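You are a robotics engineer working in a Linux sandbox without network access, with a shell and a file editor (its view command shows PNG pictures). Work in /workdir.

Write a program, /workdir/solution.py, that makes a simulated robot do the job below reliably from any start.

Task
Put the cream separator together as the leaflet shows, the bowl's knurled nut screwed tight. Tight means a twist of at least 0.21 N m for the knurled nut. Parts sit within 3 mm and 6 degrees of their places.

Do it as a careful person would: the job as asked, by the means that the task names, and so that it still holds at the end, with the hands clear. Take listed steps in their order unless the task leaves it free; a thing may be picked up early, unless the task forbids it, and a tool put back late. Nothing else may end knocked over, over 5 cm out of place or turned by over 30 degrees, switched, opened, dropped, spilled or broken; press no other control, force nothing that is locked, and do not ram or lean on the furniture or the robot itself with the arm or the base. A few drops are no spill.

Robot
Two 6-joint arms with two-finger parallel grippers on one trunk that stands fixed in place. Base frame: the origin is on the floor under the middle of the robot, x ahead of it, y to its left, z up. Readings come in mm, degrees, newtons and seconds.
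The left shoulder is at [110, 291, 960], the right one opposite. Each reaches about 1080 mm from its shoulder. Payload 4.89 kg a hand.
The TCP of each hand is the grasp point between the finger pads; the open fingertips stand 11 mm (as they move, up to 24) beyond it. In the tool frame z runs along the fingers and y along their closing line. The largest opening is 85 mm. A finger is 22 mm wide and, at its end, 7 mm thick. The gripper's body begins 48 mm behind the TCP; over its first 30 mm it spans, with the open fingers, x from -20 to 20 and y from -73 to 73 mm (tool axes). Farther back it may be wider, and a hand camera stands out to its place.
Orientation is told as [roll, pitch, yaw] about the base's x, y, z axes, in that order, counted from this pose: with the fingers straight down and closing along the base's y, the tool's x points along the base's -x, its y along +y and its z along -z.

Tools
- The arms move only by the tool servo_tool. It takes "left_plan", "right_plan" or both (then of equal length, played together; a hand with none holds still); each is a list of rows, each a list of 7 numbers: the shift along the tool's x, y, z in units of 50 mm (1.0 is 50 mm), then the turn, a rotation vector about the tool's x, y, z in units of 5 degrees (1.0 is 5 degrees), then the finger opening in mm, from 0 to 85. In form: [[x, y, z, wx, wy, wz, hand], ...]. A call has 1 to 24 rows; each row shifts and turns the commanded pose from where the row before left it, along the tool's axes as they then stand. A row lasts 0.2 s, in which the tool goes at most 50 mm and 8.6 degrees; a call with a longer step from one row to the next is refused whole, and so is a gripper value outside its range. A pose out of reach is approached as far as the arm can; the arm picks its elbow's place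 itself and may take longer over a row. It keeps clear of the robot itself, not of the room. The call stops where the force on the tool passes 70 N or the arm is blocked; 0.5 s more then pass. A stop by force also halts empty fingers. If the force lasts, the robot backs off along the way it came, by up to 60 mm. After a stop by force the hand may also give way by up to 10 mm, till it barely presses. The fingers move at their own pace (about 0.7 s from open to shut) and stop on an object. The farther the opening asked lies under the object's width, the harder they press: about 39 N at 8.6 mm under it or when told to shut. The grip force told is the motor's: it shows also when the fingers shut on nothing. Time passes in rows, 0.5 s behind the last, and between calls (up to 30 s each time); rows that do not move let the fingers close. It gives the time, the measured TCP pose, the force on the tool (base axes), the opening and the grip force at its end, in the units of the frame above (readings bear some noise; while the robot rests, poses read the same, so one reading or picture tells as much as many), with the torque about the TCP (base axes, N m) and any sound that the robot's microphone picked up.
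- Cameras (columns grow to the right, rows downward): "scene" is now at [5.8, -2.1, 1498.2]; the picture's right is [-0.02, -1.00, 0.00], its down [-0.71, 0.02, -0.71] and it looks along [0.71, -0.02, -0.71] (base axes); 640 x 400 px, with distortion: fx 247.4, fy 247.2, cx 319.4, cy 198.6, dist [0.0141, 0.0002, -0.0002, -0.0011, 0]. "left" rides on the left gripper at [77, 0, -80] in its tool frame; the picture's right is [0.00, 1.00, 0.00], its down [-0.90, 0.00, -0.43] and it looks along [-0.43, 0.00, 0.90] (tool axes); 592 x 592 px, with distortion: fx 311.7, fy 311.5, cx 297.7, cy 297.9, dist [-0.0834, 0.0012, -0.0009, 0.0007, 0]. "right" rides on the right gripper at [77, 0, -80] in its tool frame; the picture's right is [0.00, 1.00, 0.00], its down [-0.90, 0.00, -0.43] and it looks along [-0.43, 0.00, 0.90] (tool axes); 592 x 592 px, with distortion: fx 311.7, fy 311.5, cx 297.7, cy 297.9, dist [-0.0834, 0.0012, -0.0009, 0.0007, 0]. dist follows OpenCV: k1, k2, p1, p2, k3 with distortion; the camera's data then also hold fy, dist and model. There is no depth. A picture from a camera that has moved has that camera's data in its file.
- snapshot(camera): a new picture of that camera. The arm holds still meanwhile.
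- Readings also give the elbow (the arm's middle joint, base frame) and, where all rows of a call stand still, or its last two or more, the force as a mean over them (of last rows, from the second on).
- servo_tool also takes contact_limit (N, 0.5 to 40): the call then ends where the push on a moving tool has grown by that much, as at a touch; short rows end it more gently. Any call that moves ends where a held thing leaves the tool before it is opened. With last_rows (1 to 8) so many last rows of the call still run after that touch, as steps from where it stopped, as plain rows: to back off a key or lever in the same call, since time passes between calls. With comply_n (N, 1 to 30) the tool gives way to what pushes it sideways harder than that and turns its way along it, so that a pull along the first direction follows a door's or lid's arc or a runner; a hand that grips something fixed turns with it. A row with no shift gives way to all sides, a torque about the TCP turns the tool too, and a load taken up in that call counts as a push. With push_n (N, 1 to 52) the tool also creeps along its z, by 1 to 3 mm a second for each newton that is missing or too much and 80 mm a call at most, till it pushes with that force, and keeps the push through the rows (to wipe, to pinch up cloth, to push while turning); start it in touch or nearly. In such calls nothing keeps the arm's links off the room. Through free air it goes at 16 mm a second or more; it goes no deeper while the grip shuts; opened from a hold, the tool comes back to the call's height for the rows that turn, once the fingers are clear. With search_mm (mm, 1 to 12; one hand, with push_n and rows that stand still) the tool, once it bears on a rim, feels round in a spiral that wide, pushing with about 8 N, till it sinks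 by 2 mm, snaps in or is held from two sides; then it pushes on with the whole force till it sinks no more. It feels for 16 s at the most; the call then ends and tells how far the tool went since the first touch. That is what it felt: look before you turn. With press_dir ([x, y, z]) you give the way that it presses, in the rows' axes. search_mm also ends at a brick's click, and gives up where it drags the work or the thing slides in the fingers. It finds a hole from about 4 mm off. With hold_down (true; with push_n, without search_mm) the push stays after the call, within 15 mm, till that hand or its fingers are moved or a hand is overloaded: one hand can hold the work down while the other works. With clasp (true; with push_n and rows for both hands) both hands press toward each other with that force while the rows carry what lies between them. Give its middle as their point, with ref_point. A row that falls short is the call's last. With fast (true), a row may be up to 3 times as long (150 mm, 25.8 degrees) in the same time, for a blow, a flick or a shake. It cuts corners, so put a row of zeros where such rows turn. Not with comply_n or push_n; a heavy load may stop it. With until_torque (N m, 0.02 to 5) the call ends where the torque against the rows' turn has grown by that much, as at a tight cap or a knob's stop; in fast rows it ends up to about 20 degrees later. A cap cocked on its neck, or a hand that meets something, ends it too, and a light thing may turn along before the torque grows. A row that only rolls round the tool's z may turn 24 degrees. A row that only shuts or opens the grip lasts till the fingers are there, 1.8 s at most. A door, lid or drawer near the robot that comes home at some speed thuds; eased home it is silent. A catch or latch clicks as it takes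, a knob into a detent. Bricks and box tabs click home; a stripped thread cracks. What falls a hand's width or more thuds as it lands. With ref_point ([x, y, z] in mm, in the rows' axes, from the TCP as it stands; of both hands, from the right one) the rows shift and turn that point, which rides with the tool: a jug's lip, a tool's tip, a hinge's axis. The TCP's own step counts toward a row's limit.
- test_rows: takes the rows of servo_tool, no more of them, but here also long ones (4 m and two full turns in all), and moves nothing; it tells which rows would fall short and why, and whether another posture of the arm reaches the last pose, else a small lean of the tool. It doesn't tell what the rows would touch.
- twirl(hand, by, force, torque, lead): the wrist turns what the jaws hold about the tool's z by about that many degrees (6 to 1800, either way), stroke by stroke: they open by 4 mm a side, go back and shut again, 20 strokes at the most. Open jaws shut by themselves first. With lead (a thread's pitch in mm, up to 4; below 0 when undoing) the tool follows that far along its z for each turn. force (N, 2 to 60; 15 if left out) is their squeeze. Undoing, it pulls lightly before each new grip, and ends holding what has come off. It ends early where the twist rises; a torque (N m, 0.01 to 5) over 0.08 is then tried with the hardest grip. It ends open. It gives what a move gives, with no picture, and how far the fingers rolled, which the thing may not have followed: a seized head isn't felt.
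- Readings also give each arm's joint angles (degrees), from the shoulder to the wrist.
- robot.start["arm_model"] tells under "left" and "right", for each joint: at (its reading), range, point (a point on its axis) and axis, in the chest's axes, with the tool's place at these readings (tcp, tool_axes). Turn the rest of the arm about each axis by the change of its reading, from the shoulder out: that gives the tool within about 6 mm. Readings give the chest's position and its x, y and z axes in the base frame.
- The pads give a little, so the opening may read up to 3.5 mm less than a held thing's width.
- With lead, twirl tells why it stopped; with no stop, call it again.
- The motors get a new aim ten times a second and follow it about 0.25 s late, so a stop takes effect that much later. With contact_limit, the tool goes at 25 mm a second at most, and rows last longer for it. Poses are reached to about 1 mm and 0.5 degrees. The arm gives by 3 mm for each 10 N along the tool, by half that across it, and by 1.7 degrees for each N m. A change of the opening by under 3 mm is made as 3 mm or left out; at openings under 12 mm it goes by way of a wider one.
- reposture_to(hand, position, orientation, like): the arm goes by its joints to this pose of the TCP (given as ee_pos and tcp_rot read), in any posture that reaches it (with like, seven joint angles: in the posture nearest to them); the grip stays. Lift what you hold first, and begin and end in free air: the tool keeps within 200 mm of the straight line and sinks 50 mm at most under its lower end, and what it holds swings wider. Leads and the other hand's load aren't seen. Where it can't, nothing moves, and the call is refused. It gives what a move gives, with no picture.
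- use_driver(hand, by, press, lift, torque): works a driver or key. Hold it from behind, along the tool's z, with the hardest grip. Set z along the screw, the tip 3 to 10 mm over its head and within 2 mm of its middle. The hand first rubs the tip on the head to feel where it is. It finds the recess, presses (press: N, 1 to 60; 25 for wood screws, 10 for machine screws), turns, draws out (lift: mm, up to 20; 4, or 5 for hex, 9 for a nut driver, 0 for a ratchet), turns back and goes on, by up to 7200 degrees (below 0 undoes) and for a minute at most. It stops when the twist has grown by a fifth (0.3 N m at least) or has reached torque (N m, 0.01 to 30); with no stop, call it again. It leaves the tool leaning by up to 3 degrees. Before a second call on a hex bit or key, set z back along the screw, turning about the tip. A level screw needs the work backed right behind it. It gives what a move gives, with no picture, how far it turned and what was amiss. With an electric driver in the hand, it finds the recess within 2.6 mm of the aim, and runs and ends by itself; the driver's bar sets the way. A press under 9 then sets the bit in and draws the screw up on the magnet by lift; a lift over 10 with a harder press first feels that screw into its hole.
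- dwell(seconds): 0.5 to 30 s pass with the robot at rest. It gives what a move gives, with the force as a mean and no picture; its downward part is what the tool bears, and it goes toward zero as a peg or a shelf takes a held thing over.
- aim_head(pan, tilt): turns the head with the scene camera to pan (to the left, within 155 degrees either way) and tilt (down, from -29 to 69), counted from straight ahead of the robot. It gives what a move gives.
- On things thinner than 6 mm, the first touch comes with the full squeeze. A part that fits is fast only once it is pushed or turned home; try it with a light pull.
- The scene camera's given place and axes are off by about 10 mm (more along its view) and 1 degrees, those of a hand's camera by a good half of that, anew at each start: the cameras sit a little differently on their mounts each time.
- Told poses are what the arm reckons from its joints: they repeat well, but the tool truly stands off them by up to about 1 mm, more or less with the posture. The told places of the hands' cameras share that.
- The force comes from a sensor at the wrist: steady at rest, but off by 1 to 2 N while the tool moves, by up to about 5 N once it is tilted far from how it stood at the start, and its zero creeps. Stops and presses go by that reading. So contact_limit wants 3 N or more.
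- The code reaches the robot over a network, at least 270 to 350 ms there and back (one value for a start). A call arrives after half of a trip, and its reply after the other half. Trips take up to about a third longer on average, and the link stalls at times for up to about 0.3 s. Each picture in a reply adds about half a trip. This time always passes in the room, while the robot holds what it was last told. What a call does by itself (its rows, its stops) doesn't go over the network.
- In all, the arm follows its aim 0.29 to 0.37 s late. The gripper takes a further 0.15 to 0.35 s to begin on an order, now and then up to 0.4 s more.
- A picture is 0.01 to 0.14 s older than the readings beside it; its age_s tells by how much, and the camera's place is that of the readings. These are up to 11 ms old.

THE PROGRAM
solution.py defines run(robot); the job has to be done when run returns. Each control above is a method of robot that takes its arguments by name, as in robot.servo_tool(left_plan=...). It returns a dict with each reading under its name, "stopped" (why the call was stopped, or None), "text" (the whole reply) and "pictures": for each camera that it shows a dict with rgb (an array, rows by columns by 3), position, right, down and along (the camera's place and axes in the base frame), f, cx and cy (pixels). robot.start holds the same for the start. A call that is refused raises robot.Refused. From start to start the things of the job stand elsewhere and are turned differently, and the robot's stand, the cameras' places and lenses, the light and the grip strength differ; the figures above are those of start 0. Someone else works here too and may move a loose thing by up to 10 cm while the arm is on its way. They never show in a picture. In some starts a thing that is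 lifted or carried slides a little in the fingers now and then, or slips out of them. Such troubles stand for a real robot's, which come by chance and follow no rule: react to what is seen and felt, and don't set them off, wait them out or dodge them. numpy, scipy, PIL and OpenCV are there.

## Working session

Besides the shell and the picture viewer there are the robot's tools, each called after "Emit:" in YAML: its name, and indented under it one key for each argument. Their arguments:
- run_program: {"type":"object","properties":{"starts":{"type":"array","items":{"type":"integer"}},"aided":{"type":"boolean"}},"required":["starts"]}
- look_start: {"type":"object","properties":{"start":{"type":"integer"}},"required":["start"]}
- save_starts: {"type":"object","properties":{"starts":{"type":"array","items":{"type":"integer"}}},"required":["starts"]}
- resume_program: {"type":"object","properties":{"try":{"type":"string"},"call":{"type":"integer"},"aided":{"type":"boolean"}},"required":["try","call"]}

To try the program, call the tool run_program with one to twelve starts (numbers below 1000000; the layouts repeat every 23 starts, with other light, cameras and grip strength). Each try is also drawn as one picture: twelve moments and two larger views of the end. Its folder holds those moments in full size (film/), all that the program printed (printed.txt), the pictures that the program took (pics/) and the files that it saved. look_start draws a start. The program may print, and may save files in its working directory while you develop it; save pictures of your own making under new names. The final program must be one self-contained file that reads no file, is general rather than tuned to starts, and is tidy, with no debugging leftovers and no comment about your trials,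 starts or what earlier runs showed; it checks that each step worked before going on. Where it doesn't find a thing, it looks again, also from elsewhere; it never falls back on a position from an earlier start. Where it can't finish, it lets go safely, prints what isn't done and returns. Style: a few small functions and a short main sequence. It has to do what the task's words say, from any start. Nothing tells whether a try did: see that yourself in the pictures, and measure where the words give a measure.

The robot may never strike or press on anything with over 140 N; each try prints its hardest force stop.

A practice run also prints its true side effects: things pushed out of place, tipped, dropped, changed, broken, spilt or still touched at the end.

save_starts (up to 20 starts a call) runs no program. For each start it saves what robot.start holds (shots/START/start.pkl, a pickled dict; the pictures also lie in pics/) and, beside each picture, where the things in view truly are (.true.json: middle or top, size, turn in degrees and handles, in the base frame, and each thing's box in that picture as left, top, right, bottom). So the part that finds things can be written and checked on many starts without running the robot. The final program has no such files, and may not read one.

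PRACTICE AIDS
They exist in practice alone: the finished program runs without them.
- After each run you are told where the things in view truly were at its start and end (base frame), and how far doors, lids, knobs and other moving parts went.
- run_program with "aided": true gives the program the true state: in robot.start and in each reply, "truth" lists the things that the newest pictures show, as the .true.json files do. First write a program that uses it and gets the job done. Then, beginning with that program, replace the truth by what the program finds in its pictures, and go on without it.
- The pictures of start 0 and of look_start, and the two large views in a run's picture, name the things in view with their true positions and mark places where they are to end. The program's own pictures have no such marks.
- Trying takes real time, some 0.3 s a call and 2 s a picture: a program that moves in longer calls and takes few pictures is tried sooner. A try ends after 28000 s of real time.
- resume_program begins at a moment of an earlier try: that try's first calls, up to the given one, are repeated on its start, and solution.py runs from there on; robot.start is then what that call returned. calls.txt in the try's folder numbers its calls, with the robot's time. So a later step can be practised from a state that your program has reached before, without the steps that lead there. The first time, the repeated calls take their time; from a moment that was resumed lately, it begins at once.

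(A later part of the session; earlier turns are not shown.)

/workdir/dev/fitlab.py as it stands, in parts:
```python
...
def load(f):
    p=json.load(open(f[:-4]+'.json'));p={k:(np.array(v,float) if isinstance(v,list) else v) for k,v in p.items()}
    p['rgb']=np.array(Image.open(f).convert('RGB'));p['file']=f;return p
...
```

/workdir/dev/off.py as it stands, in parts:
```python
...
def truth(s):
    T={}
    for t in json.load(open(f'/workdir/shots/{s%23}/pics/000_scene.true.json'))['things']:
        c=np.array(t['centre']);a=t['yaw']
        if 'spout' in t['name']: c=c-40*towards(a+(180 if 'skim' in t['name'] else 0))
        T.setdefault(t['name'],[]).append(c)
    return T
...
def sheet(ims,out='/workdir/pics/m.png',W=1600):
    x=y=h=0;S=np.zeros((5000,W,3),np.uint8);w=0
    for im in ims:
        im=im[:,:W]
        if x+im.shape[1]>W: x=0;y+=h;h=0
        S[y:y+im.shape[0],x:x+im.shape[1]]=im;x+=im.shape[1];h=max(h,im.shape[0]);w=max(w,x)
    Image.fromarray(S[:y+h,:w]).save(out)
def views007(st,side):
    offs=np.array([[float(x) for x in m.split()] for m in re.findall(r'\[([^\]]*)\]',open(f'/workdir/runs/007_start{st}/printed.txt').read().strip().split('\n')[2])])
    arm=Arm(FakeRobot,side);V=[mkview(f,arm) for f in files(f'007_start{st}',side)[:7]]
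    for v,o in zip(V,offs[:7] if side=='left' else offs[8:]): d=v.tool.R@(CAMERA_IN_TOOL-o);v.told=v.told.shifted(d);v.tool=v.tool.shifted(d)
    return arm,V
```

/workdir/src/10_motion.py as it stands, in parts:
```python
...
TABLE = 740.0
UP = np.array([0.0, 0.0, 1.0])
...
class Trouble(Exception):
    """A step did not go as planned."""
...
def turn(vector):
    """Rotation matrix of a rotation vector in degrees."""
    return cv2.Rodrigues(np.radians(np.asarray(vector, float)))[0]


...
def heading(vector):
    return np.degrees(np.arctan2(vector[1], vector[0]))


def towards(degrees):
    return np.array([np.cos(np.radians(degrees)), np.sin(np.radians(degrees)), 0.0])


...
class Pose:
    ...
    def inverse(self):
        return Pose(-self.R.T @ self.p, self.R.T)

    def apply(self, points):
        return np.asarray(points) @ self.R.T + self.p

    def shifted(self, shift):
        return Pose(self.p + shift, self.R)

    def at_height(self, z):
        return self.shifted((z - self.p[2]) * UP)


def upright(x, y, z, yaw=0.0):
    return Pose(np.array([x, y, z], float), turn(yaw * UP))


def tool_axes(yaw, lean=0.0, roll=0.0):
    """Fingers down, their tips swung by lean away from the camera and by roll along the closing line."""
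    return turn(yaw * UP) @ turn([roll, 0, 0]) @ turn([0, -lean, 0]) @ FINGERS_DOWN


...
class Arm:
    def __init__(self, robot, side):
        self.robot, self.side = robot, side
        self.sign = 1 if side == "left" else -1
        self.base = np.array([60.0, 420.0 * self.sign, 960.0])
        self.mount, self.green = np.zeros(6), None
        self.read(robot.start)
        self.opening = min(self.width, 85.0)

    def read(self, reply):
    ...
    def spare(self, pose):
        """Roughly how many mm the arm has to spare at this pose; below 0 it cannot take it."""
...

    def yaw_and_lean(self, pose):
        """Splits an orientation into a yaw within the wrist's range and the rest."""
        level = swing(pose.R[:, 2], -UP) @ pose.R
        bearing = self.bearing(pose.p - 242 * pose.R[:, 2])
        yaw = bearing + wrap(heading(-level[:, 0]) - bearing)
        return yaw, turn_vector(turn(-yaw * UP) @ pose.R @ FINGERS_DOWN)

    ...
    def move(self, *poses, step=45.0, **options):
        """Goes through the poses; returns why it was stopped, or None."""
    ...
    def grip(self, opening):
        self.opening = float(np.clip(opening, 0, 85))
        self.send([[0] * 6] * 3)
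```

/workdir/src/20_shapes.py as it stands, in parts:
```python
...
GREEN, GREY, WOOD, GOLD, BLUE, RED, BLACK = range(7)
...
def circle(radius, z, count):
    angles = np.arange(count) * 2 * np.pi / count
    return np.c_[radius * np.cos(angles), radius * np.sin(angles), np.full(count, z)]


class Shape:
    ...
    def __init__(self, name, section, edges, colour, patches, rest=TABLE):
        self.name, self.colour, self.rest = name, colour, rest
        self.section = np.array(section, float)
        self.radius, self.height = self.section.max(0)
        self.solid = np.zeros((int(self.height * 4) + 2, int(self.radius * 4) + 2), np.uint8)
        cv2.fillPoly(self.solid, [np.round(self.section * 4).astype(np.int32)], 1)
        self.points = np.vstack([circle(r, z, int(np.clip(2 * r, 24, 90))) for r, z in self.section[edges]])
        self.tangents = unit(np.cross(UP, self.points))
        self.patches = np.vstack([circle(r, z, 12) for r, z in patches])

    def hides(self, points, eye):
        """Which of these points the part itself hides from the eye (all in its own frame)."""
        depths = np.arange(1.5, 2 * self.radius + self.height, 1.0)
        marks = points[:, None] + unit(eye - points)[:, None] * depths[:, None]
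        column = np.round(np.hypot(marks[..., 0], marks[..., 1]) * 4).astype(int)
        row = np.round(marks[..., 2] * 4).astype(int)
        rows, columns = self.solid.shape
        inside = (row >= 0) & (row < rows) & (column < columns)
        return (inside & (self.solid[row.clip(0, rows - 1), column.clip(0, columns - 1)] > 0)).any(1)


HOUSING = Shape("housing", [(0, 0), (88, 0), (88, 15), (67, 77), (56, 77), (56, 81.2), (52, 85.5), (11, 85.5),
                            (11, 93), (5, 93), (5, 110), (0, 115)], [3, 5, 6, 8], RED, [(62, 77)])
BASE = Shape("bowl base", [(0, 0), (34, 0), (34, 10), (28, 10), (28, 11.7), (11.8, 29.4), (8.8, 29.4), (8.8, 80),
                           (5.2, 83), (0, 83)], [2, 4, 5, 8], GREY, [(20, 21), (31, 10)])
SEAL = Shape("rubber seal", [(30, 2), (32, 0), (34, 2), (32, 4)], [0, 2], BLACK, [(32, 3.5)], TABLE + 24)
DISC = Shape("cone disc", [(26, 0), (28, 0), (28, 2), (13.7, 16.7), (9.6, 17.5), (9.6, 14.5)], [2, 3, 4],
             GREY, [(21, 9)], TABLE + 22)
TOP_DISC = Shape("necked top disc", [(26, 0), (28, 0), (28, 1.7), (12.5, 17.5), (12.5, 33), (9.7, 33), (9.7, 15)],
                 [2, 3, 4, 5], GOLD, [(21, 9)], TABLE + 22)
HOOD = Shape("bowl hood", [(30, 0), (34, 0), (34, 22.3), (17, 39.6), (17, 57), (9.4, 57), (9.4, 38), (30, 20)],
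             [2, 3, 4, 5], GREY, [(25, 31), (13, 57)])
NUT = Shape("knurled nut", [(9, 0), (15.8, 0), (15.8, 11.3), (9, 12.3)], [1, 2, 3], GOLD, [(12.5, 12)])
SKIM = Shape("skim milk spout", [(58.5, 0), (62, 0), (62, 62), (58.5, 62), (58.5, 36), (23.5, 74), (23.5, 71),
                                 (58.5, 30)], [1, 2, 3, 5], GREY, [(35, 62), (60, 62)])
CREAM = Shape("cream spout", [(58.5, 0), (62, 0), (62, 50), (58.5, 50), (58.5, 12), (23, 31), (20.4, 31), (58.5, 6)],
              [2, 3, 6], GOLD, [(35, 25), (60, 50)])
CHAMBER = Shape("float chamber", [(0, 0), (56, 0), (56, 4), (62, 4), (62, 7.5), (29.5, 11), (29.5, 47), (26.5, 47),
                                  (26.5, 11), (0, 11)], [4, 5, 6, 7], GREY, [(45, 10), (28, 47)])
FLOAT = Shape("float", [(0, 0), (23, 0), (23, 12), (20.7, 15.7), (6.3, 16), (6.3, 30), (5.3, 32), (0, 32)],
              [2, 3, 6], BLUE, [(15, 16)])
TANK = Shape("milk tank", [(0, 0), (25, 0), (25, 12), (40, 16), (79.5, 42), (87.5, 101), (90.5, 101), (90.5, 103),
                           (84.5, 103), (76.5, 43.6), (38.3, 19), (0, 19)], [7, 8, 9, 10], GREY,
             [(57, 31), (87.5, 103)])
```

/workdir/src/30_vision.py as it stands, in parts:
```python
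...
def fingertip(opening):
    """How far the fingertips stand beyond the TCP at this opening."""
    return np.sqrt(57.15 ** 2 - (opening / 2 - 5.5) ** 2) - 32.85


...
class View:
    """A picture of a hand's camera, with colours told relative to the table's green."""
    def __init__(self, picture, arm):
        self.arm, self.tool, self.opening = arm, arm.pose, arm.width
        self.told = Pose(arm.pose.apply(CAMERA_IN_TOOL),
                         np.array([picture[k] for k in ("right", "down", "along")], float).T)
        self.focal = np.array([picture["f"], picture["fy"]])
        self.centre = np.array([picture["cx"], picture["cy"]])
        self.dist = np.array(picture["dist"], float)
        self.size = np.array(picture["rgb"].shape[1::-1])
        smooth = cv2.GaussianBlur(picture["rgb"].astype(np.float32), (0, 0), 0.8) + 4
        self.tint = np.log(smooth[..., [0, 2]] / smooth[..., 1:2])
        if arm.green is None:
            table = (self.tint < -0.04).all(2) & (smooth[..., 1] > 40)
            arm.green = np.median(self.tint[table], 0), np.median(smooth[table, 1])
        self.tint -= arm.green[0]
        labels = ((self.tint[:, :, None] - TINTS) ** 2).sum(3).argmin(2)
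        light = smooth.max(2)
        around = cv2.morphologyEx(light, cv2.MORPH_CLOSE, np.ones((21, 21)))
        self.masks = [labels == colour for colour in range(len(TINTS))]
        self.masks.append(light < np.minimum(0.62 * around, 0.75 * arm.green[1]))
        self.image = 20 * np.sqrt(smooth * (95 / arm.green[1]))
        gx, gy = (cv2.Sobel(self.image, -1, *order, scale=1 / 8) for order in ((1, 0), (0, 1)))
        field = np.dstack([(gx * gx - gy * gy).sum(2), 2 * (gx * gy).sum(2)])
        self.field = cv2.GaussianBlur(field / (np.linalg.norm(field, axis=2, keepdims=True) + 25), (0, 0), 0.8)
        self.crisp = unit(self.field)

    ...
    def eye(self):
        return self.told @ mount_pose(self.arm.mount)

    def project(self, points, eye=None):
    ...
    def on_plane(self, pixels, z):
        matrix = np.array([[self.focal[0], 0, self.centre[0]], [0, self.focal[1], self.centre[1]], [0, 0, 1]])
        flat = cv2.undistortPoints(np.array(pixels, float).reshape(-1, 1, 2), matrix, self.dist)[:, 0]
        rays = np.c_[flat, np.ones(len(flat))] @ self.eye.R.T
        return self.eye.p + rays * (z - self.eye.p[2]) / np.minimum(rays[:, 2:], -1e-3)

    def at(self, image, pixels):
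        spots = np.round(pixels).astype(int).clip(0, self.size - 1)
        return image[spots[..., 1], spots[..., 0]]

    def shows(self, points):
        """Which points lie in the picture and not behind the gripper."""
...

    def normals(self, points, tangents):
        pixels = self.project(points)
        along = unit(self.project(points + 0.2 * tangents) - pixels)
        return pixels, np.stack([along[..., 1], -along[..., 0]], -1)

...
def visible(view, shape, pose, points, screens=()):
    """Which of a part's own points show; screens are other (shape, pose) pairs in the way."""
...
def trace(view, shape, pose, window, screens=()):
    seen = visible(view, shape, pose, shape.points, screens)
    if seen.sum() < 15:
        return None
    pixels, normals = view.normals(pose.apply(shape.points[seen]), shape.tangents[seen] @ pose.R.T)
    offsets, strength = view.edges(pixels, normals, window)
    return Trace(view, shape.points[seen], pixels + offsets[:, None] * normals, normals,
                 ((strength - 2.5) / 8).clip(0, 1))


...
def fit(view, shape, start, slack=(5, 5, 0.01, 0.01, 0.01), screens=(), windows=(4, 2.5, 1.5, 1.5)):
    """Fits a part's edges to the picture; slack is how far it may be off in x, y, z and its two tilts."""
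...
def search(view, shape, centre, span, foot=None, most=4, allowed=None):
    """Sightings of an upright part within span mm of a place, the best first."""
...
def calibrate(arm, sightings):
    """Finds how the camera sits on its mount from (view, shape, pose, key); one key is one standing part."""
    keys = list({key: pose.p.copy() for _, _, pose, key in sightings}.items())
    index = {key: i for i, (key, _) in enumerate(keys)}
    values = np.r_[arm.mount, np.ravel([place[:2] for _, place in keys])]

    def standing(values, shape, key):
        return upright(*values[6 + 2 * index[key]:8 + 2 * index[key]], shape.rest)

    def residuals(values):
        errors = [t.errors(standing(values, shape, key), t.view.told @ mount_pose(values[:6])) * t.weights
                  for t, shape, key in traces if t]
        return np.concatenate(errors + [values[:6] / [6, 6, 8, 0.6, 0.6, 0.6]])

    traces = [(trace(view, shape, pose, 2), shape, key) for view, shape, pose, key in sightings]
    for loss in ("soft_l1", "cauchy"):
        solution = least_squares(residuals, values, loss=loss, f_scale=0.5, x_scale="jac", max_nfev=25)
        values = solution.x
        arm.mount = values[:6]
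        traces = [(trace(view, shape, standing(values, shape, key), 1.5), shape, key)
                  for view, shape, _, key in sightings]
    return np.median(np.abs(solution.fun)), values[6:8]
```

```bash
cd /workdir; python3 - <<'E'
s=open('src/30_vision.py').read()
s=s.replace("""        self.image = 20 * np.sqrt(smooth * (95 / arm.green[1]))
        gx, gy = (cv2.Sobel(self.image, -1, *order, scale=1 / 8) for order in ((1, 0), (0, 1)))
""","""        self.image = smooth * np.float32(95 / arm.green[1])
        gx, gy = (cv2.Sobel(20 * np.sqrt(self.image), -1, *order, scale=1 / 8) for order in ((1, 0), (0, 1)))
""")
s=s.replace("((strength - 2.5) / 8).clip(0, 1))","((strength - 2) / 7).clip(0, 1))")
s=s.replace("    return np.median(np.abs(solution.fun)), values[6:8]\n","    return values[6:8]\n")
s=s.replace("self.tint","tint")
open('src/30_vision.py','w').write(s)
s=open('src/20_shapes.py').read()
for a,b in [("(67, 77), (56, 77), (56, 81.2), (52, 85.5), (11, 85.5)","(66.8, 77), (56, 77), (56, 81), (52, 85.8), (11, 85.8)"),
("(28, 11.7), (11.8, 29.4), (8.8, 29.4)","(28.1, 11.4), (11.6, 29.2), (8.8, 29.2)"),("(5.2, 83)","(5, 83)"),
("(28, 2), (13.7, 16.7), (9.6, 17.5)","(28, 1.7), (12.6, 17.5), (9.6, 17.5)"),
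("(62, 62), (58.5, 62), (58.5, 36)","(62, 62.7), (58.7, 62.7), (58.5, 36)"),("(23, 31), (20.4, 31)","(22, 33), (20, 32.5)"),
("(62, 7.5), (29.5, 11), (29.5, 47), (26.5, 47)","(62, 8.3), (30, 10.6), (29.8, 46.8), (26.5, 46.8)"),
("(23, 12), (20.7, 15.7)","(23, 11.7), (20.2, 15.6)"),("(5.3, 32)","(5.1, 32)"),
("(90.5, 101), (90.5, 103),","(91, 101), (91, 102.8),"),("(84.5, 103), (76.5, 43.6), (38.3, 19), (0, 19)","(84.7, 102.8), (77, 43.4), (41, 17.5), (0, 17.5)"),("(40, 16)","(42, 14)"),
("[(30, 2), (32, 0), (34, 2), (32, 4)]","[(29.8, 2), (32, 0), (33.9, 2), (32, 4)]"),("(9, 12.3)","(8.8, 12.4)")]:
    assert a in s,a;s=s.replace(a,b)
s+='''COUNTS = {TANK: 1, SKIM: 1, CREAM: 1, CHAMBER: 1, FLOAT: 1, HOOD: 1, BASE: 1, TOP_DISC: 1, SEAL: 1, DISC: 6, NUT: 1}
PIPES = {SKIM: np.linspace([72, 0, 44.5], [136, 0, 38.5], 9), CREAM: np.linspace([72, 0, 19], [136, 0, 13.5], 9)}
'''
open('src/20_shapes.py','w').write(s)
s=open('src/10_motion.py').read()
s+='''
    def look(self):
        return View(self.robot.snapshot(camera=self.side)["pictures"][self.side], self)
'''
open('src/10_motion.py','w').write(s)
E
cat > src/40_bench.py <<'E'


# ---------------------------------------------------------------- what stands where

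@dataclass(eq=False)
class Thing:
    shape: Shape
    pose: Pose

    def __iter__(self):
        return iter((self.shape, self.pose))


def best_turn(views, shape, pose, marks, screens, period=360):
    """The yaw at which marks, points of a part such as its pipe, fall on the part's colour."""
    angles = np.arange(0, period, 1.0)
    votes, counts = np.zeros((2, len(angles)))
    points = np.vstack([marks @ turn(angle * UP).T for angle in angles])
    for view in views:
        seen = visible(view, shape, pose, points, screens).reshape(len(angles), -1)
        right = view.at(view.masks[shape.colour], view.project(pose.apply(points))).reshape(len(angles), -1)
        votes, counts = votes + (seen * right).sum(1), counts + seen.sum(1)
    share = votes / np.maximum(counts, len(marks) * 0.7)
    near = np.arange(-12, 13)
    peak = max(range(period), key=lambda i: share[(i + near[8:-8]) % period].sum())
    weights = np.maximum(share[(peak + near) % period] - 0.5 * share[peak], 0)
    return peak + near @ weights / max(weights.sum(), 1e-6), share[peak]


class Bench:
    """The table, the housing with what is built on it, and the loose parts."""

    def __init__(self, views, centre):
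        self.housing = Thing(HOUSING, upright(*centre, TABLE))
        feet = np.vstack([np.array([[98, 0, 6], [101, 0, 6]]) @ turn(a * UP).T for a in (60, 180, 300)])
        self.facing = (best_turn(views, HOUSING, self.housing.pose, feet, (), 120)[0] + 60) % 120 - 60
        self.stack, self.loose = [self.housing], []
        self.cells = np.stack(np.meshgrid(np.arange(400, 1400, 5.0), np.arange(-900, 900, 5.0), [TABLE]), -1)[:, :, 0]
        green = self.seen_as(views, GREEN)
        labels = cv2.connectedComponents(cv2.morphologyEx(green.astype(np.uint8), cv2.MORPH_OPEN, np.ones((5, 5))))[1]
        top = np.argwhere(labels == np.bincount(labels[labels > 0]).argmax())[:, ::-1]
        outline = cv2.fillConvexPoly(np.zeros(green.shape, np.uint8), cv2.convexHull(top.astype(np.int32)), 1)
        self.inland = 5 * cv2.distanceTransform(outline, cv2.DIST_L2, 5)
        self.take_stock(views)
        unknown = (self.inland > 20) & ~green & ~self.seen_as(views, WOOD)
        for shape, pose in self.things:
            unknown &= np.linalg.norm((self.cells - pose.p)[..., :2], axis=2) > shape.radius + 20
        self.tall = cv2.morphologyEx(unknown.astype(np.uint8), cv2.MORPH_OPEN, np.ones((9, 9))) > 0
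        self.from_tall = 5 * cv2.distanceTransform((~self.tall).astype(np.uint8), cv2.DIST_L2, 5)

    @property
    def things(self):
        return self.stack + self.loose

    def seen_as(self, views, colour):
        return np.any([view.shows(self.cells) & view.at(view.masks[colour], view.project(self.cells))
                       for view in views], 0)

    def lookup(self, grid, points):
        index = np.round((points[..., :2] - self.cells[0, 0, :2]) / 5).astype(int)
        return grid[index[..., 1].clip(0, grid.shape[0] - 1), index[..., 0].clip(0, grid.shape[1] - 1)]

    def room_for(self, shape, places, but=None):
        """Which places lie on the table and are not taken by another part."""
        free = self.lookup(self.inland, places) > 5
        for thing in [self.housing] + self.loose:
            if thing is not but:
                least = 0.8 * (thing.shape.radius + shape.radius) if thing.shape is not TANK else 45 + shape.radius
                free &= np.linalg.norm((places - thing.pose.p)[:, :2], axis=1) > least
        return free

    def screens(self, view, point, but=None):
        """The parts that may stand between the camera and a point."""
        def near(thing):
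            line, offset = (view.eye.p - point)[:2], (thing.pose.p - point)[:2]
            share = np.clip(offset @ line / max(line @ line, 1), 0, 1)
            return np.linalg.norm(offset - share * line) < thing.shape.radius + 60
        return [thing for thing in self.things if thing is not but and thing.shape.height > 40 and near(thing)]

    def judge(self, views, shape, pose):
        """How well the views agree that a part stands here, and its place in the best of them."""
        seen = [fit(view, shape, pose, (2, 2, 0.5, 0.01, 0.01), self.screens(view, pose.p), (2.5, 1.5))
                for view in views if view.shows(pose.p + shape.height * UP)]
        seen = sorted((s for s in seen if s.share > 0.4), key=lambda s: -s.worth)[:2]
        return (np.mean([s.worth for s in seen]) * (0.8 + 0.1 * len(seen)), seen[0].pose) if seen else (0, pose)

    def take_stock(self, views, shapes=COUNTS):
        """Adds the parts that the views show and that are not known yet."""
        for shape in shapes:
            missing = COUNTS[shape] - sum(thing.shape is shape for thing in self.things)
            places = []
            for view in views if missing else ():
                for seen in search(view, shape, view.on_plane(view.centre, TABLE)[0], 400, most=missing + 2,
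                                   allowed=lambda spots: self.room_for(shape, spots)):
                    if seen.worth > 0.35 and all(np.linalg.norm(seen.pose.p - p.p) > 4 for p in places):
                        places.append(seen.pose.at_height(shape.rest))
            judged = sorted((self.judge(views, shape, pose) for pose in places), key=lambda pair: -pair[0])
            for worth, pose in judged:
                if missing and worth > 0.45 and self.room_for(shape, pose.p[None])[0]:
                    self.loose.append(Thing(shape, self.aligned(views, shape, pose)))
                    missing -= 1

    def aligned(self, views, shape, pose, but=None):
        """The upright pose of a part, with a spout's x along its pipe."""
        pose = upright(*pose.p[:2], shape.rest)
        if shape not in PIPES:
            return pose
        others = [thing for thing in self.things if thing is not but and thing.shape.colour == shape.colour
                  and thing.shape.radius > 40]
        return upright(*pose.p, best_turn(views, shape, pose, PIPES[shape], others)[0])


def sight_housing(view, centre, span):
    """The housing in a view whose camera may sit some way off its told place."""
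    seen = [s for rise in (-15, -5, 5, 15) for s in search(view, HOUSING, centre, span, TABLE + rise, most=1)]
    seen = [fit(view, HOUSING, s.pose, (5, 5, 5, 0.3, 0.3)) for s in seen]
    return max((s for s in seen if s.worth > 0.55), key=lambda s: s.worth, default=None)
E
cat > dev/t_bench.py <<'E'
from off import *
I=[]
for st in(1,6,7,16,17):
    T=truth(st);VV=[];t0=time.time();C=[]
    for side in('left','right'):
        arm,V=views007(st,side);h=sight_housing(V[2],[780,0],250);S=[(v,HOUSING,s.pose,0) for v in V[2:] if (s:=sight_housing(v,h.pose.p,30))]
        C.append(calibrate(arm,S));VV+=V
    t1=time.time();J=Bench.judge;log={}
    def judge(self,views,shape,pose):
        r=J(self,views,shape,pose);log.setdefault(shape.name,[]).append(r);return r
    Bench.judge=judge;b=Bench(VV,np.mean(C,0));Bench.judge=J
    print(st,C,'facing %.1f'%b.facing,'%.0fs %.0fs'%(t1-t0,time.time()-t1),len(b.loose))
    o=[]
    for th in b.loose:
        n=th.shape.name;e=min((np.linalg.norm((c-th.pose.p)[:2]) for c in T.get(n,[])),default=-1)
        L=[w for w,p in log[n] if np.linalg.norm(p.p-th.pose.p)<4];bad=[w for w,p in log[n] if all(np.linalg.norm(p.p-x.pose.p)>10 for x in b.loose if x.shape is th.shape)]
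        o.append(f"{n.split()[-1][:4]} e{e:.1f} w{max(L):.2f}/{max(bad,default=0):.2f}"+(f" y{heading(th.pose.R[:,0]):.0f}" if th.shape in PIPES else ''))
    print('  ','; '.join(o))
    I.append(np.dstack([b.tall*255,np.minimum(b.inland,255),b.seen_as(VV,GREEN)*128]).astype(np.uint8).transpose(1,0,2)[::-1,::-1])
sheet(I,W=1100)
E
cd dev; python3 t_bench.py
```

```text
1 [array([750.42, 101.26]), array([750.01,  99.41])] facing -0.3 3s 29s 16
   tank e1.5 w0.85/0.00; spou e0.7 w0.95/0.00 y111; spou e1.2 w0.81/0.00 y-3; cham e1.6 w0.82/0.00; floa e1.5 w0.67/0.00; hood e1.0 w0.83/0.00; base e2.9 w0.72/0.36; disc e1.0 w0.79/0.00; seal e0.8 w0.91/0.00; disc e3.9 w0.92/0.00; disc e3.0 w0.90/0.00; disc e3.3 w0.87/0.00; disc e2.9 w0.82/0.00; disc e2.6 w0.80/0.00; disc e2.2 w0.74/0.00; nut e-1.0 w0.97/0.37
6 [array([749.68,  -0.77]), array([749.73,  -0.45])] facing -0.1 4s 37s 16
   tank e0.3 w0.86/0.00; spou e0.2 w0.97/0.00 y-87; spou e0.8 w0.89/0.00 y-105; cham e0.7 w0.85/0.00; floa e0.8 w0.78/0.00; hood e0.9 w0.90/0.33; base e1.0 w0.83/0.35; disc e1.0 w0.88/0.00; seal e1.3 w0.98/0.00; disc e0.2 w0.96/0.34; disc e0.3 w0.95/0.34; disc e0.6 w0.92/0.34; disc e0.5 w0.91/0.34; disc e0.3 w0.90/0.34; disc e0.3 w0.84/0.34; nut e-1.0 w1.00/0.23
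7 [array([800.08,  49.85]), array([800.01,  49.44])] facing -0.1 4s 29s 15
   spou e0.5 w0.92/0.00 y-94; spou e0.8 w0.85/0.00 y-97; cham e1.4 w0.76/0.00; floa e0.9 w0.81/0.00; hood e1.1 w0.89/0.00; base e0.7 w0.80/0.29; disc e0.6 w0.84/0.00; seal e0.5 w0.96/0.00; disc e0.6 w0.96/0.39; disc e0.4 w0.92/0.39; disc e0.4 w0.87/0.39; disc e0.4 w0.87/0.39; disc e0.2 w0.86/0.39; disc e0.3 w0.78/0.39; nut e-1.0 w0.74/0.33
16 [array([799.58, -49.95]), array([800.47, -50.3 ])] facing 0.0 4s 33s 16
   tank e0.9 w0.71/0.00; spou e0.6 w0.91/0.00 y77; spou e1.9 w0.54/0.00 y84; cham e0.9 w0.80/0.00; floa e0.3 w0.80/0.00; hood e1.6 w0.90/0.31; base e0.4 w0.80/0.29; disc e0.4 w0.85/0.00; seal e0.9 w0.91/0.00; disc e1.0 w0.89/0.00; disc e0.3 w0.88/0.00; disc e0.7 w0.82/0.00; disc e1.2 w0.81/0.00; disc e0.9 w0.75/0.00; disc e0.4 w0.67/0.00; nut e-1.0 w0.96/0.30
17 [array([800.13,  49.9 ]), array([800.16,  49.87])] facing -0.6 4s 30s 16
   tank e0.6 w0.58/0.00; spou e1.0 w0.96/0.00 y-112; spou e0.8 w0.59/0.00 y17; cham e0.4 w0.88/0.00; floa e4.1 w0.72/0.00; hood e2.9 w0.82/0.00; base e4.5 w0.81/0.33; disc e3.8 w0.81/0.00; seal e4.9 w0.86/0.00; disc e3.7 w0.91/0.00; disc e3.2 w0.91/0.00; disc e5.3 w0.86/0.00; disc e4.9 w0.80/0.00; disc e1.4 w0.76/0.00; disc e1.3 w0.68/0.00; nut e-1.0 w0.95/0.00
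```

View /workdir/pics/m.png

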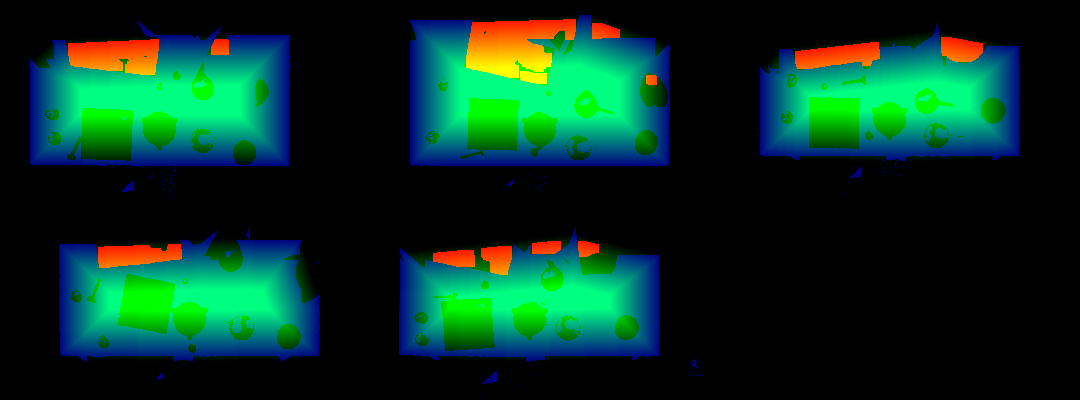

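```bash
cd /workdir
python3 - <<'E'
s=open('src/20_shapes.py').read()
s=s.replace("""        self.points = np.vstack(""","""        widths = np.array([np.flatnonzero(row).max(initial=0) / 4 for row in self.solid])
        self.envelope = np.maximum.accumulate(widths[::-1])[::-1]
        self.points = np.vstack(""")
s=s.replace("""    def hides(self""",'''    def distance(self, points):
        """Roughly how far points (in the part's frame) are from the part and from the room under it."""
        row = np.round(points[:, 2] * 4).astype(int).clip(0, len(self.envelope) - 3)
        return np.maximum(np.hypot(points[:, 0], points[:, 1]) - self.envelope[row], points[:, 2] - self.height)

    def hides(self''')
open('src/20_shapes.py','w').write(s)
s=open('src/30_vision.py').read()
s=s.replace("""    def normals(self""",'''    def covered(self, things):
        """The mask of what these parts cover."""
        mask = np.zeros(self.size[::-1], np.uint8)
        for shape, pose in things:
            rings = np.vstack([circle(r + 3, z, 24) for r, z in shape.section])
            cv2.fillConvexPoly(mask, cv2.convexHull(self.project(pose.apply(rings)).astype(np.int32)), 1)
        return mask > 0

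    def normals(self''')
open('src/30_vision.py','w').write(s)
s=open('src/40_bench.py').read()
a=s.index("        self.take_stock(views)\n");b=s.index("    @property\n    def things")
s=s[:a]+'''        self.to_leaflet = self.to_board = None

    def map_fixtures(self, views):
        """Maps the distance from the board and from what stands tall on the table, such as the leaflet."""
        def distance(mask, least):
            mask = cv2.morphologyEx((mask & (self.inland > 15)).astype(np.uint8), cv2.MORPH_OPEN, np.ones((least,) * 2))
            return 5 * (cv2.distanceTransform(1 - mask, cv2.DIST_L2, 5) - cv2.distanceTransform(mask, cv2.DIST_L2, 5))

        wood = self.seen_as(views, WOOD, 10)
        self.to_board = distance(cv2.morphologyEx(wood.astype(np.uint8), cv2.MORPH_CLOSE, np.ones((9, 9))) > 0, 25)
        self.to_leaflet = distance(self.seen_as(views, GREY) & ~self.seen_as(views, GREEN) & (self.to_board > 10), 9)

'''+s[b:]
s=s.replace('''    def seen_as(self, views, colour):
        return np.any([view.shows(self.cells) & view.at(view.masks[colour], view.project(self.cells))
                       for view in views], 0)
''','''    def seen_as(self, views, colour, height=0):
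        """Which cells some view shows in this colour, known parts left aside."""
        cells = self.cells + height * UP
        return np.any([view.shows(cells) & view.at(view.masks[colour] & ~view.covered(self.things), view.project(cells))
                       for view in views], 0)
''')
s=s.replace("""

def sight_housing""",'''
    def clearance(self, points, but=None):
        """The least distance of points from the other parts, the leaflet and, if asked at its level, the board."""
        gaps = [np.maximum(self.lookup(self.to_leaflet, points) + 0.2 * (points[:, 2] - TABLE), points[:, 2] - 1080)]
        if but is None or but.pose.p[2] < TABLE + 8:
            board = self.lookup(self.to_board, points)
            gaps.append(np.maximum(board, points[:, 2] - TABLE - np.where(board < -25, 43, 10)))
        for thing in self.things:
            local = thing.pose.inverse().apply(points)
            if thing is not but:
                gaps.append(thing.shape.distance(local))
            if thing.shape in PIPES:
                offsets = local[:, None] - PIPES[thing.shape]
                gaps.append(np.maximum(np.linalg.norm(offsets[..., :2], axis=2), offsets[..., 2]).min(1) - 10)
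        return np.min(gaps)

    def safe_height(self, start, end):
        """A height at which nothing stands within a hand's breadth of the way."""
        way = np.linspace(start[:2], end[:2], 20)
        return 25 + max([TABLE + 45] + [pose.p[2] + shape.height for shape, pose in self.things
                                        if np.linalg.norm(way - pose.p[:2], axis=1).min() < shape.radius + 170])


def sight_housing''')
s+='''

def park(arm, height=1100.0):
    if np.linalg.norm(arm.pose.p[:2] - [500, 480 * arm.sign]) > 10:
        rise = arm.reachable(arm.pose.at_height(max(height, arm.pose.p[2])))
        arm.move(rise, Pose(np.array([500, 480 * arm.sign, rise.p[2]]), tool_axes(0)))


def view_from(arm, pose):
    arm.move(arm.reachable(pose))
    return arm.look()


def overview(arm, shift=0.0, height=1090.0):
    """Views of this arm's half of the table, the last one toward its middle."""
    return [view_from(arm, Pose(np.array([x + shift, y * arm.sign + shift, height]), tool_axes(0, lean)))
            for x, y, lean in ((630, 440, 0), (850, 400, 20), (760, 100, 5))]


def view_housing(arm, views):
    """Looks at the housing from several sides, which shows where it is and how the camera sits."""
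    seen = sight_housing(views[-1], (780, 0), 250) or sight_housing(overview(arm, -60)[-1], (780, 0), 300)
    if seen is None:
        raise Trouble("the housing is not to be seen")
    bearing = arm.bearing(seen.pose.p)
    above = arm.reachable(Pose(seen.pose.at_height(990).p, tool_axes(bearing)))
    close = [view_from(arm, Pose(above.p - drop * UP, tool_axes(bearing + yaw)))
             for drop, yaw in ((0, 0), (70, -100), (70, 0), (70, 100))]
    sightings = [(view, HOUSING, s.pose, HOUSING) for view in close if (s := sight_housing(view, seen.pose.p, 30))]
    if len(sightings) < 3:
        raise Trouble("the housing is not seen well enough")
    return close, calibrate(arm, sightings)


def survey(arms):
    """Finds the housing and the loose parts, and calibrates both hand cameras on them."""
    wide, close = [], []
    park(arms[1])
    for arm in arms:
        wide += overview(arm)
        views, centre = view_housing(arm, wide)
        close += views
        park(arm)
    bench = Bench(wide + close, centre)
    bench.take_stock(wide + close[::4])
    for arm in arms:
        sightings = [(view, thing.shape, fit(view, *thing, (5, 5, 1, 0.01, 0.01), bench.screens(view, thing.pose.p, thing)), thing)
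                     for thing in bench.things for view in wide + close if view.arm is arm]
        arm.centre = calibrate(arm, [(view, shape, s.pose, key) for view, shape, s, key in sightings if s.worth > 0.6])
    for thing in bench.loose:
        thing.pose = Pose(bench.judge(wide + close, *thing, thing)[1].at_height(thing.shape.rest).p, thing.pose.R)
    bench.map_fixtures(wide + close)
    return bench
'''
s=s.replace("def judge(self, views, shape, pose):","def judge(self, views, shape, pose, but=None):").replace("self.screens(view, pose.p), (2.5, 1.5))","self.screens(view, pose.p, but), (3, 1.5))")
open('src/40_bench.py','w').write(s)
s=open('src/10_motion.py').read()
s=s.replace("    def yaw_and_lean(",'''    def reachable(self, pose):
        """The pose, drawn in toward the shoulder as far as is needed."""
        for _ in range(40):
            if self.spare(pose) > 4:
                break
            pose = pose.shifted(-5 * towards(self.bearing(pose.p)))
        return pose

    def yaw_and_lean(''')
s=s.replace("self.mount, self.green = np.zeros(6), None","self.mount, self.green, self.centre = np.zeros(6), None, None")
open('src/10_motion.py','w').write(s)
E
cat > build.sh <<'E'
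#!/bin/bash
cd /workdir; cat src/*.py > solution.py
if [ "$1" = dev ]; then cat dev/hook.py dev/exp.py >> solution.py; fi
python3 -m py_compile solution.py
E
chmod +x build.sh
cat > dev/hook.py <<'E'


import pickle, io, json, os, sys, traceback
np.set_printoptions(precision=2, suppress=True, linewidth=200)
_LOG = open('log.txt', 'a')
def log(*a): print(*a, file=_LOG, flush=True)
class Spy:
    def __init__(s, robot, n=0): s.r = robot; s.start = robot.start; s.Refused = robot.Refused; s.n = n; s.last = dict(robot.start); s.meta = {}
    def __getattr__(s, name):
        def call(**kw):
            r = getattr(s.r, name)(**kw); s.n += 1
            side = kw.get('hand') or kw.get('camera') or ('left' if 'left_plan' in kw else 'right')
            if name == 'snapshot':
                p = r['pictures'][side]
                if side != 'scene':
                    pickle.dump((side, {k: v for k, v in p.items() if k != 'rgb'}, cv2.imencode('.png', p['rgb'])[1], {k: v for k, v in s.last.items() if k != 'pictures'}), open(f'v{s.n:04d}.pkl', 'wb'))
                log(f'  #{s.n} snap {side}')
            elif side + '_ee_pos' in r:
                s.last.update(r); o = {k: v for k, v in kw.items() if 'plan' not in k}
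                extra = [l for l in r['text'].split('\n') if not l.startswith(('left', 'right', 'time', 'chest', 'head'))]
                log(f"  #{s.n} {name[:5]} {side[0]} t{r['time']} {r[side+'_ee_pos']} {r[side+'_tcp_rot']} F{r[side+'_force']} M{r[side+'_moment']} w{r[side+'_grip_width']} g{r[side+'_gripper_force']}", o or '', r['stopped'] or '', extra or '')
                if 'truth' in r: s.truth = r['truth']
            if 'truth' in r and name == 'snapshot': s.truth = r['truth']
            return r
        return call
class _P(pickle.Pickler):
    def persistent_id(s, o):
        if isinstance(o, Spy): return ('robot',)
        if isinstance(o, Shape): return ('shape', o.name)
        if isinstance(o, type) and globals().get(o.__name__) is o and o.__module__ == Pose.__module__: return ('class', o.__name__)
def save_state(robot, state, tag):
    with open(f'state_{robot.n:04d}.pkl', 'wb') as f: _P(f).dump(state)
    log(f'=== {tag} state at call {robot.n}')
def load_state(robot, path):
    class U(pickle.Unpickler):
        def persistent_load(s, i):
            if i[0] == 'robot': return robot
            if i[0] == 'class': return globals()[i[1]]
            return next(v for v in globals().values() if isinstance(v, Shape) and v.name == i[1])
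    return U(open(path, 'rb')).load()
def begin(robot, resume=None):
    robot = Spy(robot)
    if resume:
        robot.n = int(resume[-8:-4]); arms, bench = load_state(robot, resume)
        for arm in arms: arm.read(robot.start)
    else:
        arms = [Arm(robot, side) for side in ('left', 'right')]; bench = survey(arms)
        log([(a.mount, a.centre) for a in arms], bench.facing)
        log([(t.shape.name, t.pose.p[:2].round(1).tolist()) for t in bench.loose])
        save_state(robot, (arms, bench), 'survey')
    return robot, arms, bench
E
cat > dev/exp.py <<'E'
def run(robot):
    robot, arms, bench = begin(robot)
    a = arms[0]
    for g in (85, 56, 30, 12):
        a.grip(g); a.grip(g)
        T = Pose(np.array([760, 490, 770.]), tool_axes(0)); a.move(T.at_height(900), T)
        a.move(T.at_height(745), step=1.0, contact_limit=3); a.grip(g)
        print(g, a.width, a.pose.p, a.force, 'tip', a.pose.p[2] - 740, fingertip(a.width))
        a.move(T.at_height(800))
    print([(a.mount, a.centre) for a in arms], bench.facing, len(bench.loose))
E
./build.sh dev
```

```text
(no output)
```

Emit:
run_program:
  starts: [0]

```text
start 0: the program ran to its end; ended at 156 s after 56 calls; force stops 0; side effects: none; picture: runs/008_start0/film.png
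truly, at the start (base frame, mm): bowl base middle [655.0, 524.0, 781.0], turned -161.0 degrees; rubber seal middle [825.0, 268.0, 766.0], turned -90.0 degrees; cone disc middle [655.0, 183.0, 771.0], turned -90.0 degrees; cone disc middle [655.0, 268.0, 771.0], turned -90.0 degrees; cone disc middle [654.0, 353.0, 771.0], turned -90.0 degrees; cone disc middle [740.0, 183.0, 771.0], turned -90.0 degrees; cone disc middle [740.0, 268.0, 771.0], turned -90.0 degrees; cone disc middle [739.0, 353.0, 771.0], turned -90.0 degrees; necked top disc middle [825.0, 183.0, 778.0], turned -90.0 degrees; bowl hood middle [871.0, 494.0, 768.0], turned 143.0 degrees; skim milk spout middle [686.0, -232.0, 777.0], turned 88.0 degrees; cream spout middle [975.0, -172.0, 765.0], turned 180.0 degrees; float chamber middle [668.0, -433.0, 763.0], turned 13.0 degrees; float middle [630.0, 70.0, 756.0], turned -32.0 degrees; milk tank middle [882.0, -469.0, 791.0], turned 6.0 degrees; tap peg middle [748.0, 112.0, 747.0], turned -92.0 degrees
truly, at the end (base frame, mm): bowl base middle [655.0, 524.0, 781.0], turned -161.0 degrees; rubber seal middle [825.0, 268.0, 766.0], turned -90.0 degrees; cone disc middle [655.0, 183.0, 771.0], turned -90.0 degrees; cone disc middle [655.0, 268.0, 771.0], turned -90.0 degrees; cone disc middle [654.0, 353.0, 771.0], turned -90.0 degrees; cone disc middle [740.0, 183.0, 771.0], turned -90.0 degrees; cone disc middle [740.0, 268.0, 771.0], turned -90.0 degrees; cone disc middle [739.0, 353.0, 771.0], turned -90.0 degrees; necked top disc middle [825.0, 183.0, 778.0], turned -90.0 degrees; bowl hood middle [871.0, 494.0, 768.0], turned 143.0 degrees; skim milk spout middle [686.0, -232.0, 777.0], turned 88.0 degrees; cream spout middle [975.0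, -172.0, 765.0], turned 180.0 degrees; float chamber middle [668.0, -433.0, 763.0], turned 13.0 degrees; float middle [630.0, 70.0, 756.0], turned -32.0 degrees; milk tank middle [882.0, -469.0, 791.0], turned 6.0 degrees; tap peg middle [748.0, 112.0, 747.0], turned -92.0 degrees
85 85.1 [759.2 489.3 750.8] [ 0.   1.  -0.2] tip 10.799999999999955 10.663446197698477
56 56.4 [760.2 489.8 759.5] [0.1 0.2 0.5] tip 19.5 19.59837938392377
30 30.4 [760.4 490.1 763.3] [-0.1  0.7  0.1] tip 23.299999999999955 23.47079988778568
12 12.5 [760.8 490.  764.2] [-0.9  0.6 -0.2] tip 24.200000000000045 24.29507852825123
[(array([ 0.79, -5.04, -2.31, -0.16,  0.22,  0.09]), array([750.17,  -0.57])), (array([ 3.36,  5.19,  1.64,  0.08,  0.12, -0.18]), array([750.12,  -0.33]))] -0.11058204247282788 15
```

```bash
cd /workdir; tail -14 runs/008_start0/log.txt; grep === runs/008_start0/log.txt; tail -2 runs/008_start0/calls.txt
```

```text
  #43 servo l t129.4 [760.2, 489.8, 759.5] [-0.1, 0.0, 0.0] F[0.1, 0.2, 0.5] M[-0.04, 0.02, 0.01] w56.4 g0.1   
  #44 servo l t130.8 [759.9, 490.1, 800.0] [-0.1, -0.1, 0.0] F[0.3, 0.7, 0.3] M[-0.09, 0.04, 0.01] w56.4 g0.1   
  #45 servo l t133.1 [759.8, 490.1, 799.9] [-0.1, -0.1, 0.0] F[-0.1, 0.4, 0.4] M[-0.06, -0.02, -0.01] w30.4 g0.0   
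  #46 servo l t134.7 [759.8, 490.1, 799.9] [-0.1, -0.1, 0.0] F[0.1, 0.7, 0.4] M[-0.1, 0.02, 0.0] w30.4 g0.1   
  #47 servo l t137.5 [760.3, 490.2, 770.3] [-0.1, -0.1, 0.0] F[-0.7, 0.4, 0.4] M[-0.06, -0.09, 0.01] w30.4 g0.1   
  #48 servo l t140.3 [760.3, 490.1, 763.2] [0.0, 0.0, 0.0] F[-0.4, 0.6, 0.6] M[-0.09, -0.02, 0.01] w30.4 g0.1 {'contact_limit': 3} stopped in row 10 (left hand): the force on the tool changed by as much as was asked; the commanded pose now lies on the row's line, as far along as the tool got ["stopped in row 10 (left hand): the force on the tool changed by as much as was asked; the commanded pose now lies on the row's line, as far along as the tool got"]
  #49 servo l t141.9 [760.4, 490.1, 763.3] [-0.1, -0.1, 0.0] F[-0.1, 0.7, 0.1] M[-0.1, -0.01, 0.01] w30.4 g0.0   
  #50 servo l t143.4 [759.4, 489.9, 800.4] [0.4, 0.0, 0.0] F[0.1, -0.3, -0.7] M[0.04, 0.02, 0.01] w30.4 g0.0   
  #51 servo l t145.4 [759.5, 489.8, 800.5] [0.4, 0.0, 0.0] F[0.0, -0.2, -0.4] M[0.03, 0.0, 0.0] w12.5 g0.0   
  #52 servo l t146.9 [759.5, 489.8, 800.5] [0.4, 0.0, 0.0] F[0.1, -0.3, -0.6] M[0.04, 0.01, -0.01] w12.5 g0.0   
  #53 servo l t149.8 [760.5, 490.1, 769.7] [-0.1, 0.0, 0.0] F[-0.6, 0.4, -0.3] M[-0.05, -0.09, 0.01] w12.5 g0.1   
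  #54 servo l t152.4 [760.7, 489.9, 764.2] [-0.1, 0.0, 0.0] F[-0.9, 0.3, 0.5] M[-0.04, -0.12, 0.02] w12.5 g0.1 {'contact_limit': 3} stopped in row 8 (left hand): the force on the tool changed by as much as was asked; the commanded pose now lies on the row's line, as far along as the tool got ["stopped in row 8 (left hand): the force on the tool changed by as much as was asked; the commanded pose now lies on the row's line, as far along as the tool got"]
  #55 servo l t154.0 [760.8, 490.0, 764.2] [-0.1, 0.0, 0.0] F[-0.9, 0.6, -0.2] M[-0.07, -0.14, 0.01] w12.5 g0.1   
  #56 servo l t155.4 [759.9, 490.2, 800.1] [-0.1, 0.0, 0.0] F[0.0, 0.7, -0.4] M[-0.1, 0.01, -0.01] w12.5 g0.1   
=== survey state at call 32
55 154.0 s servo_tool
56 155.4 s servo_tool
```

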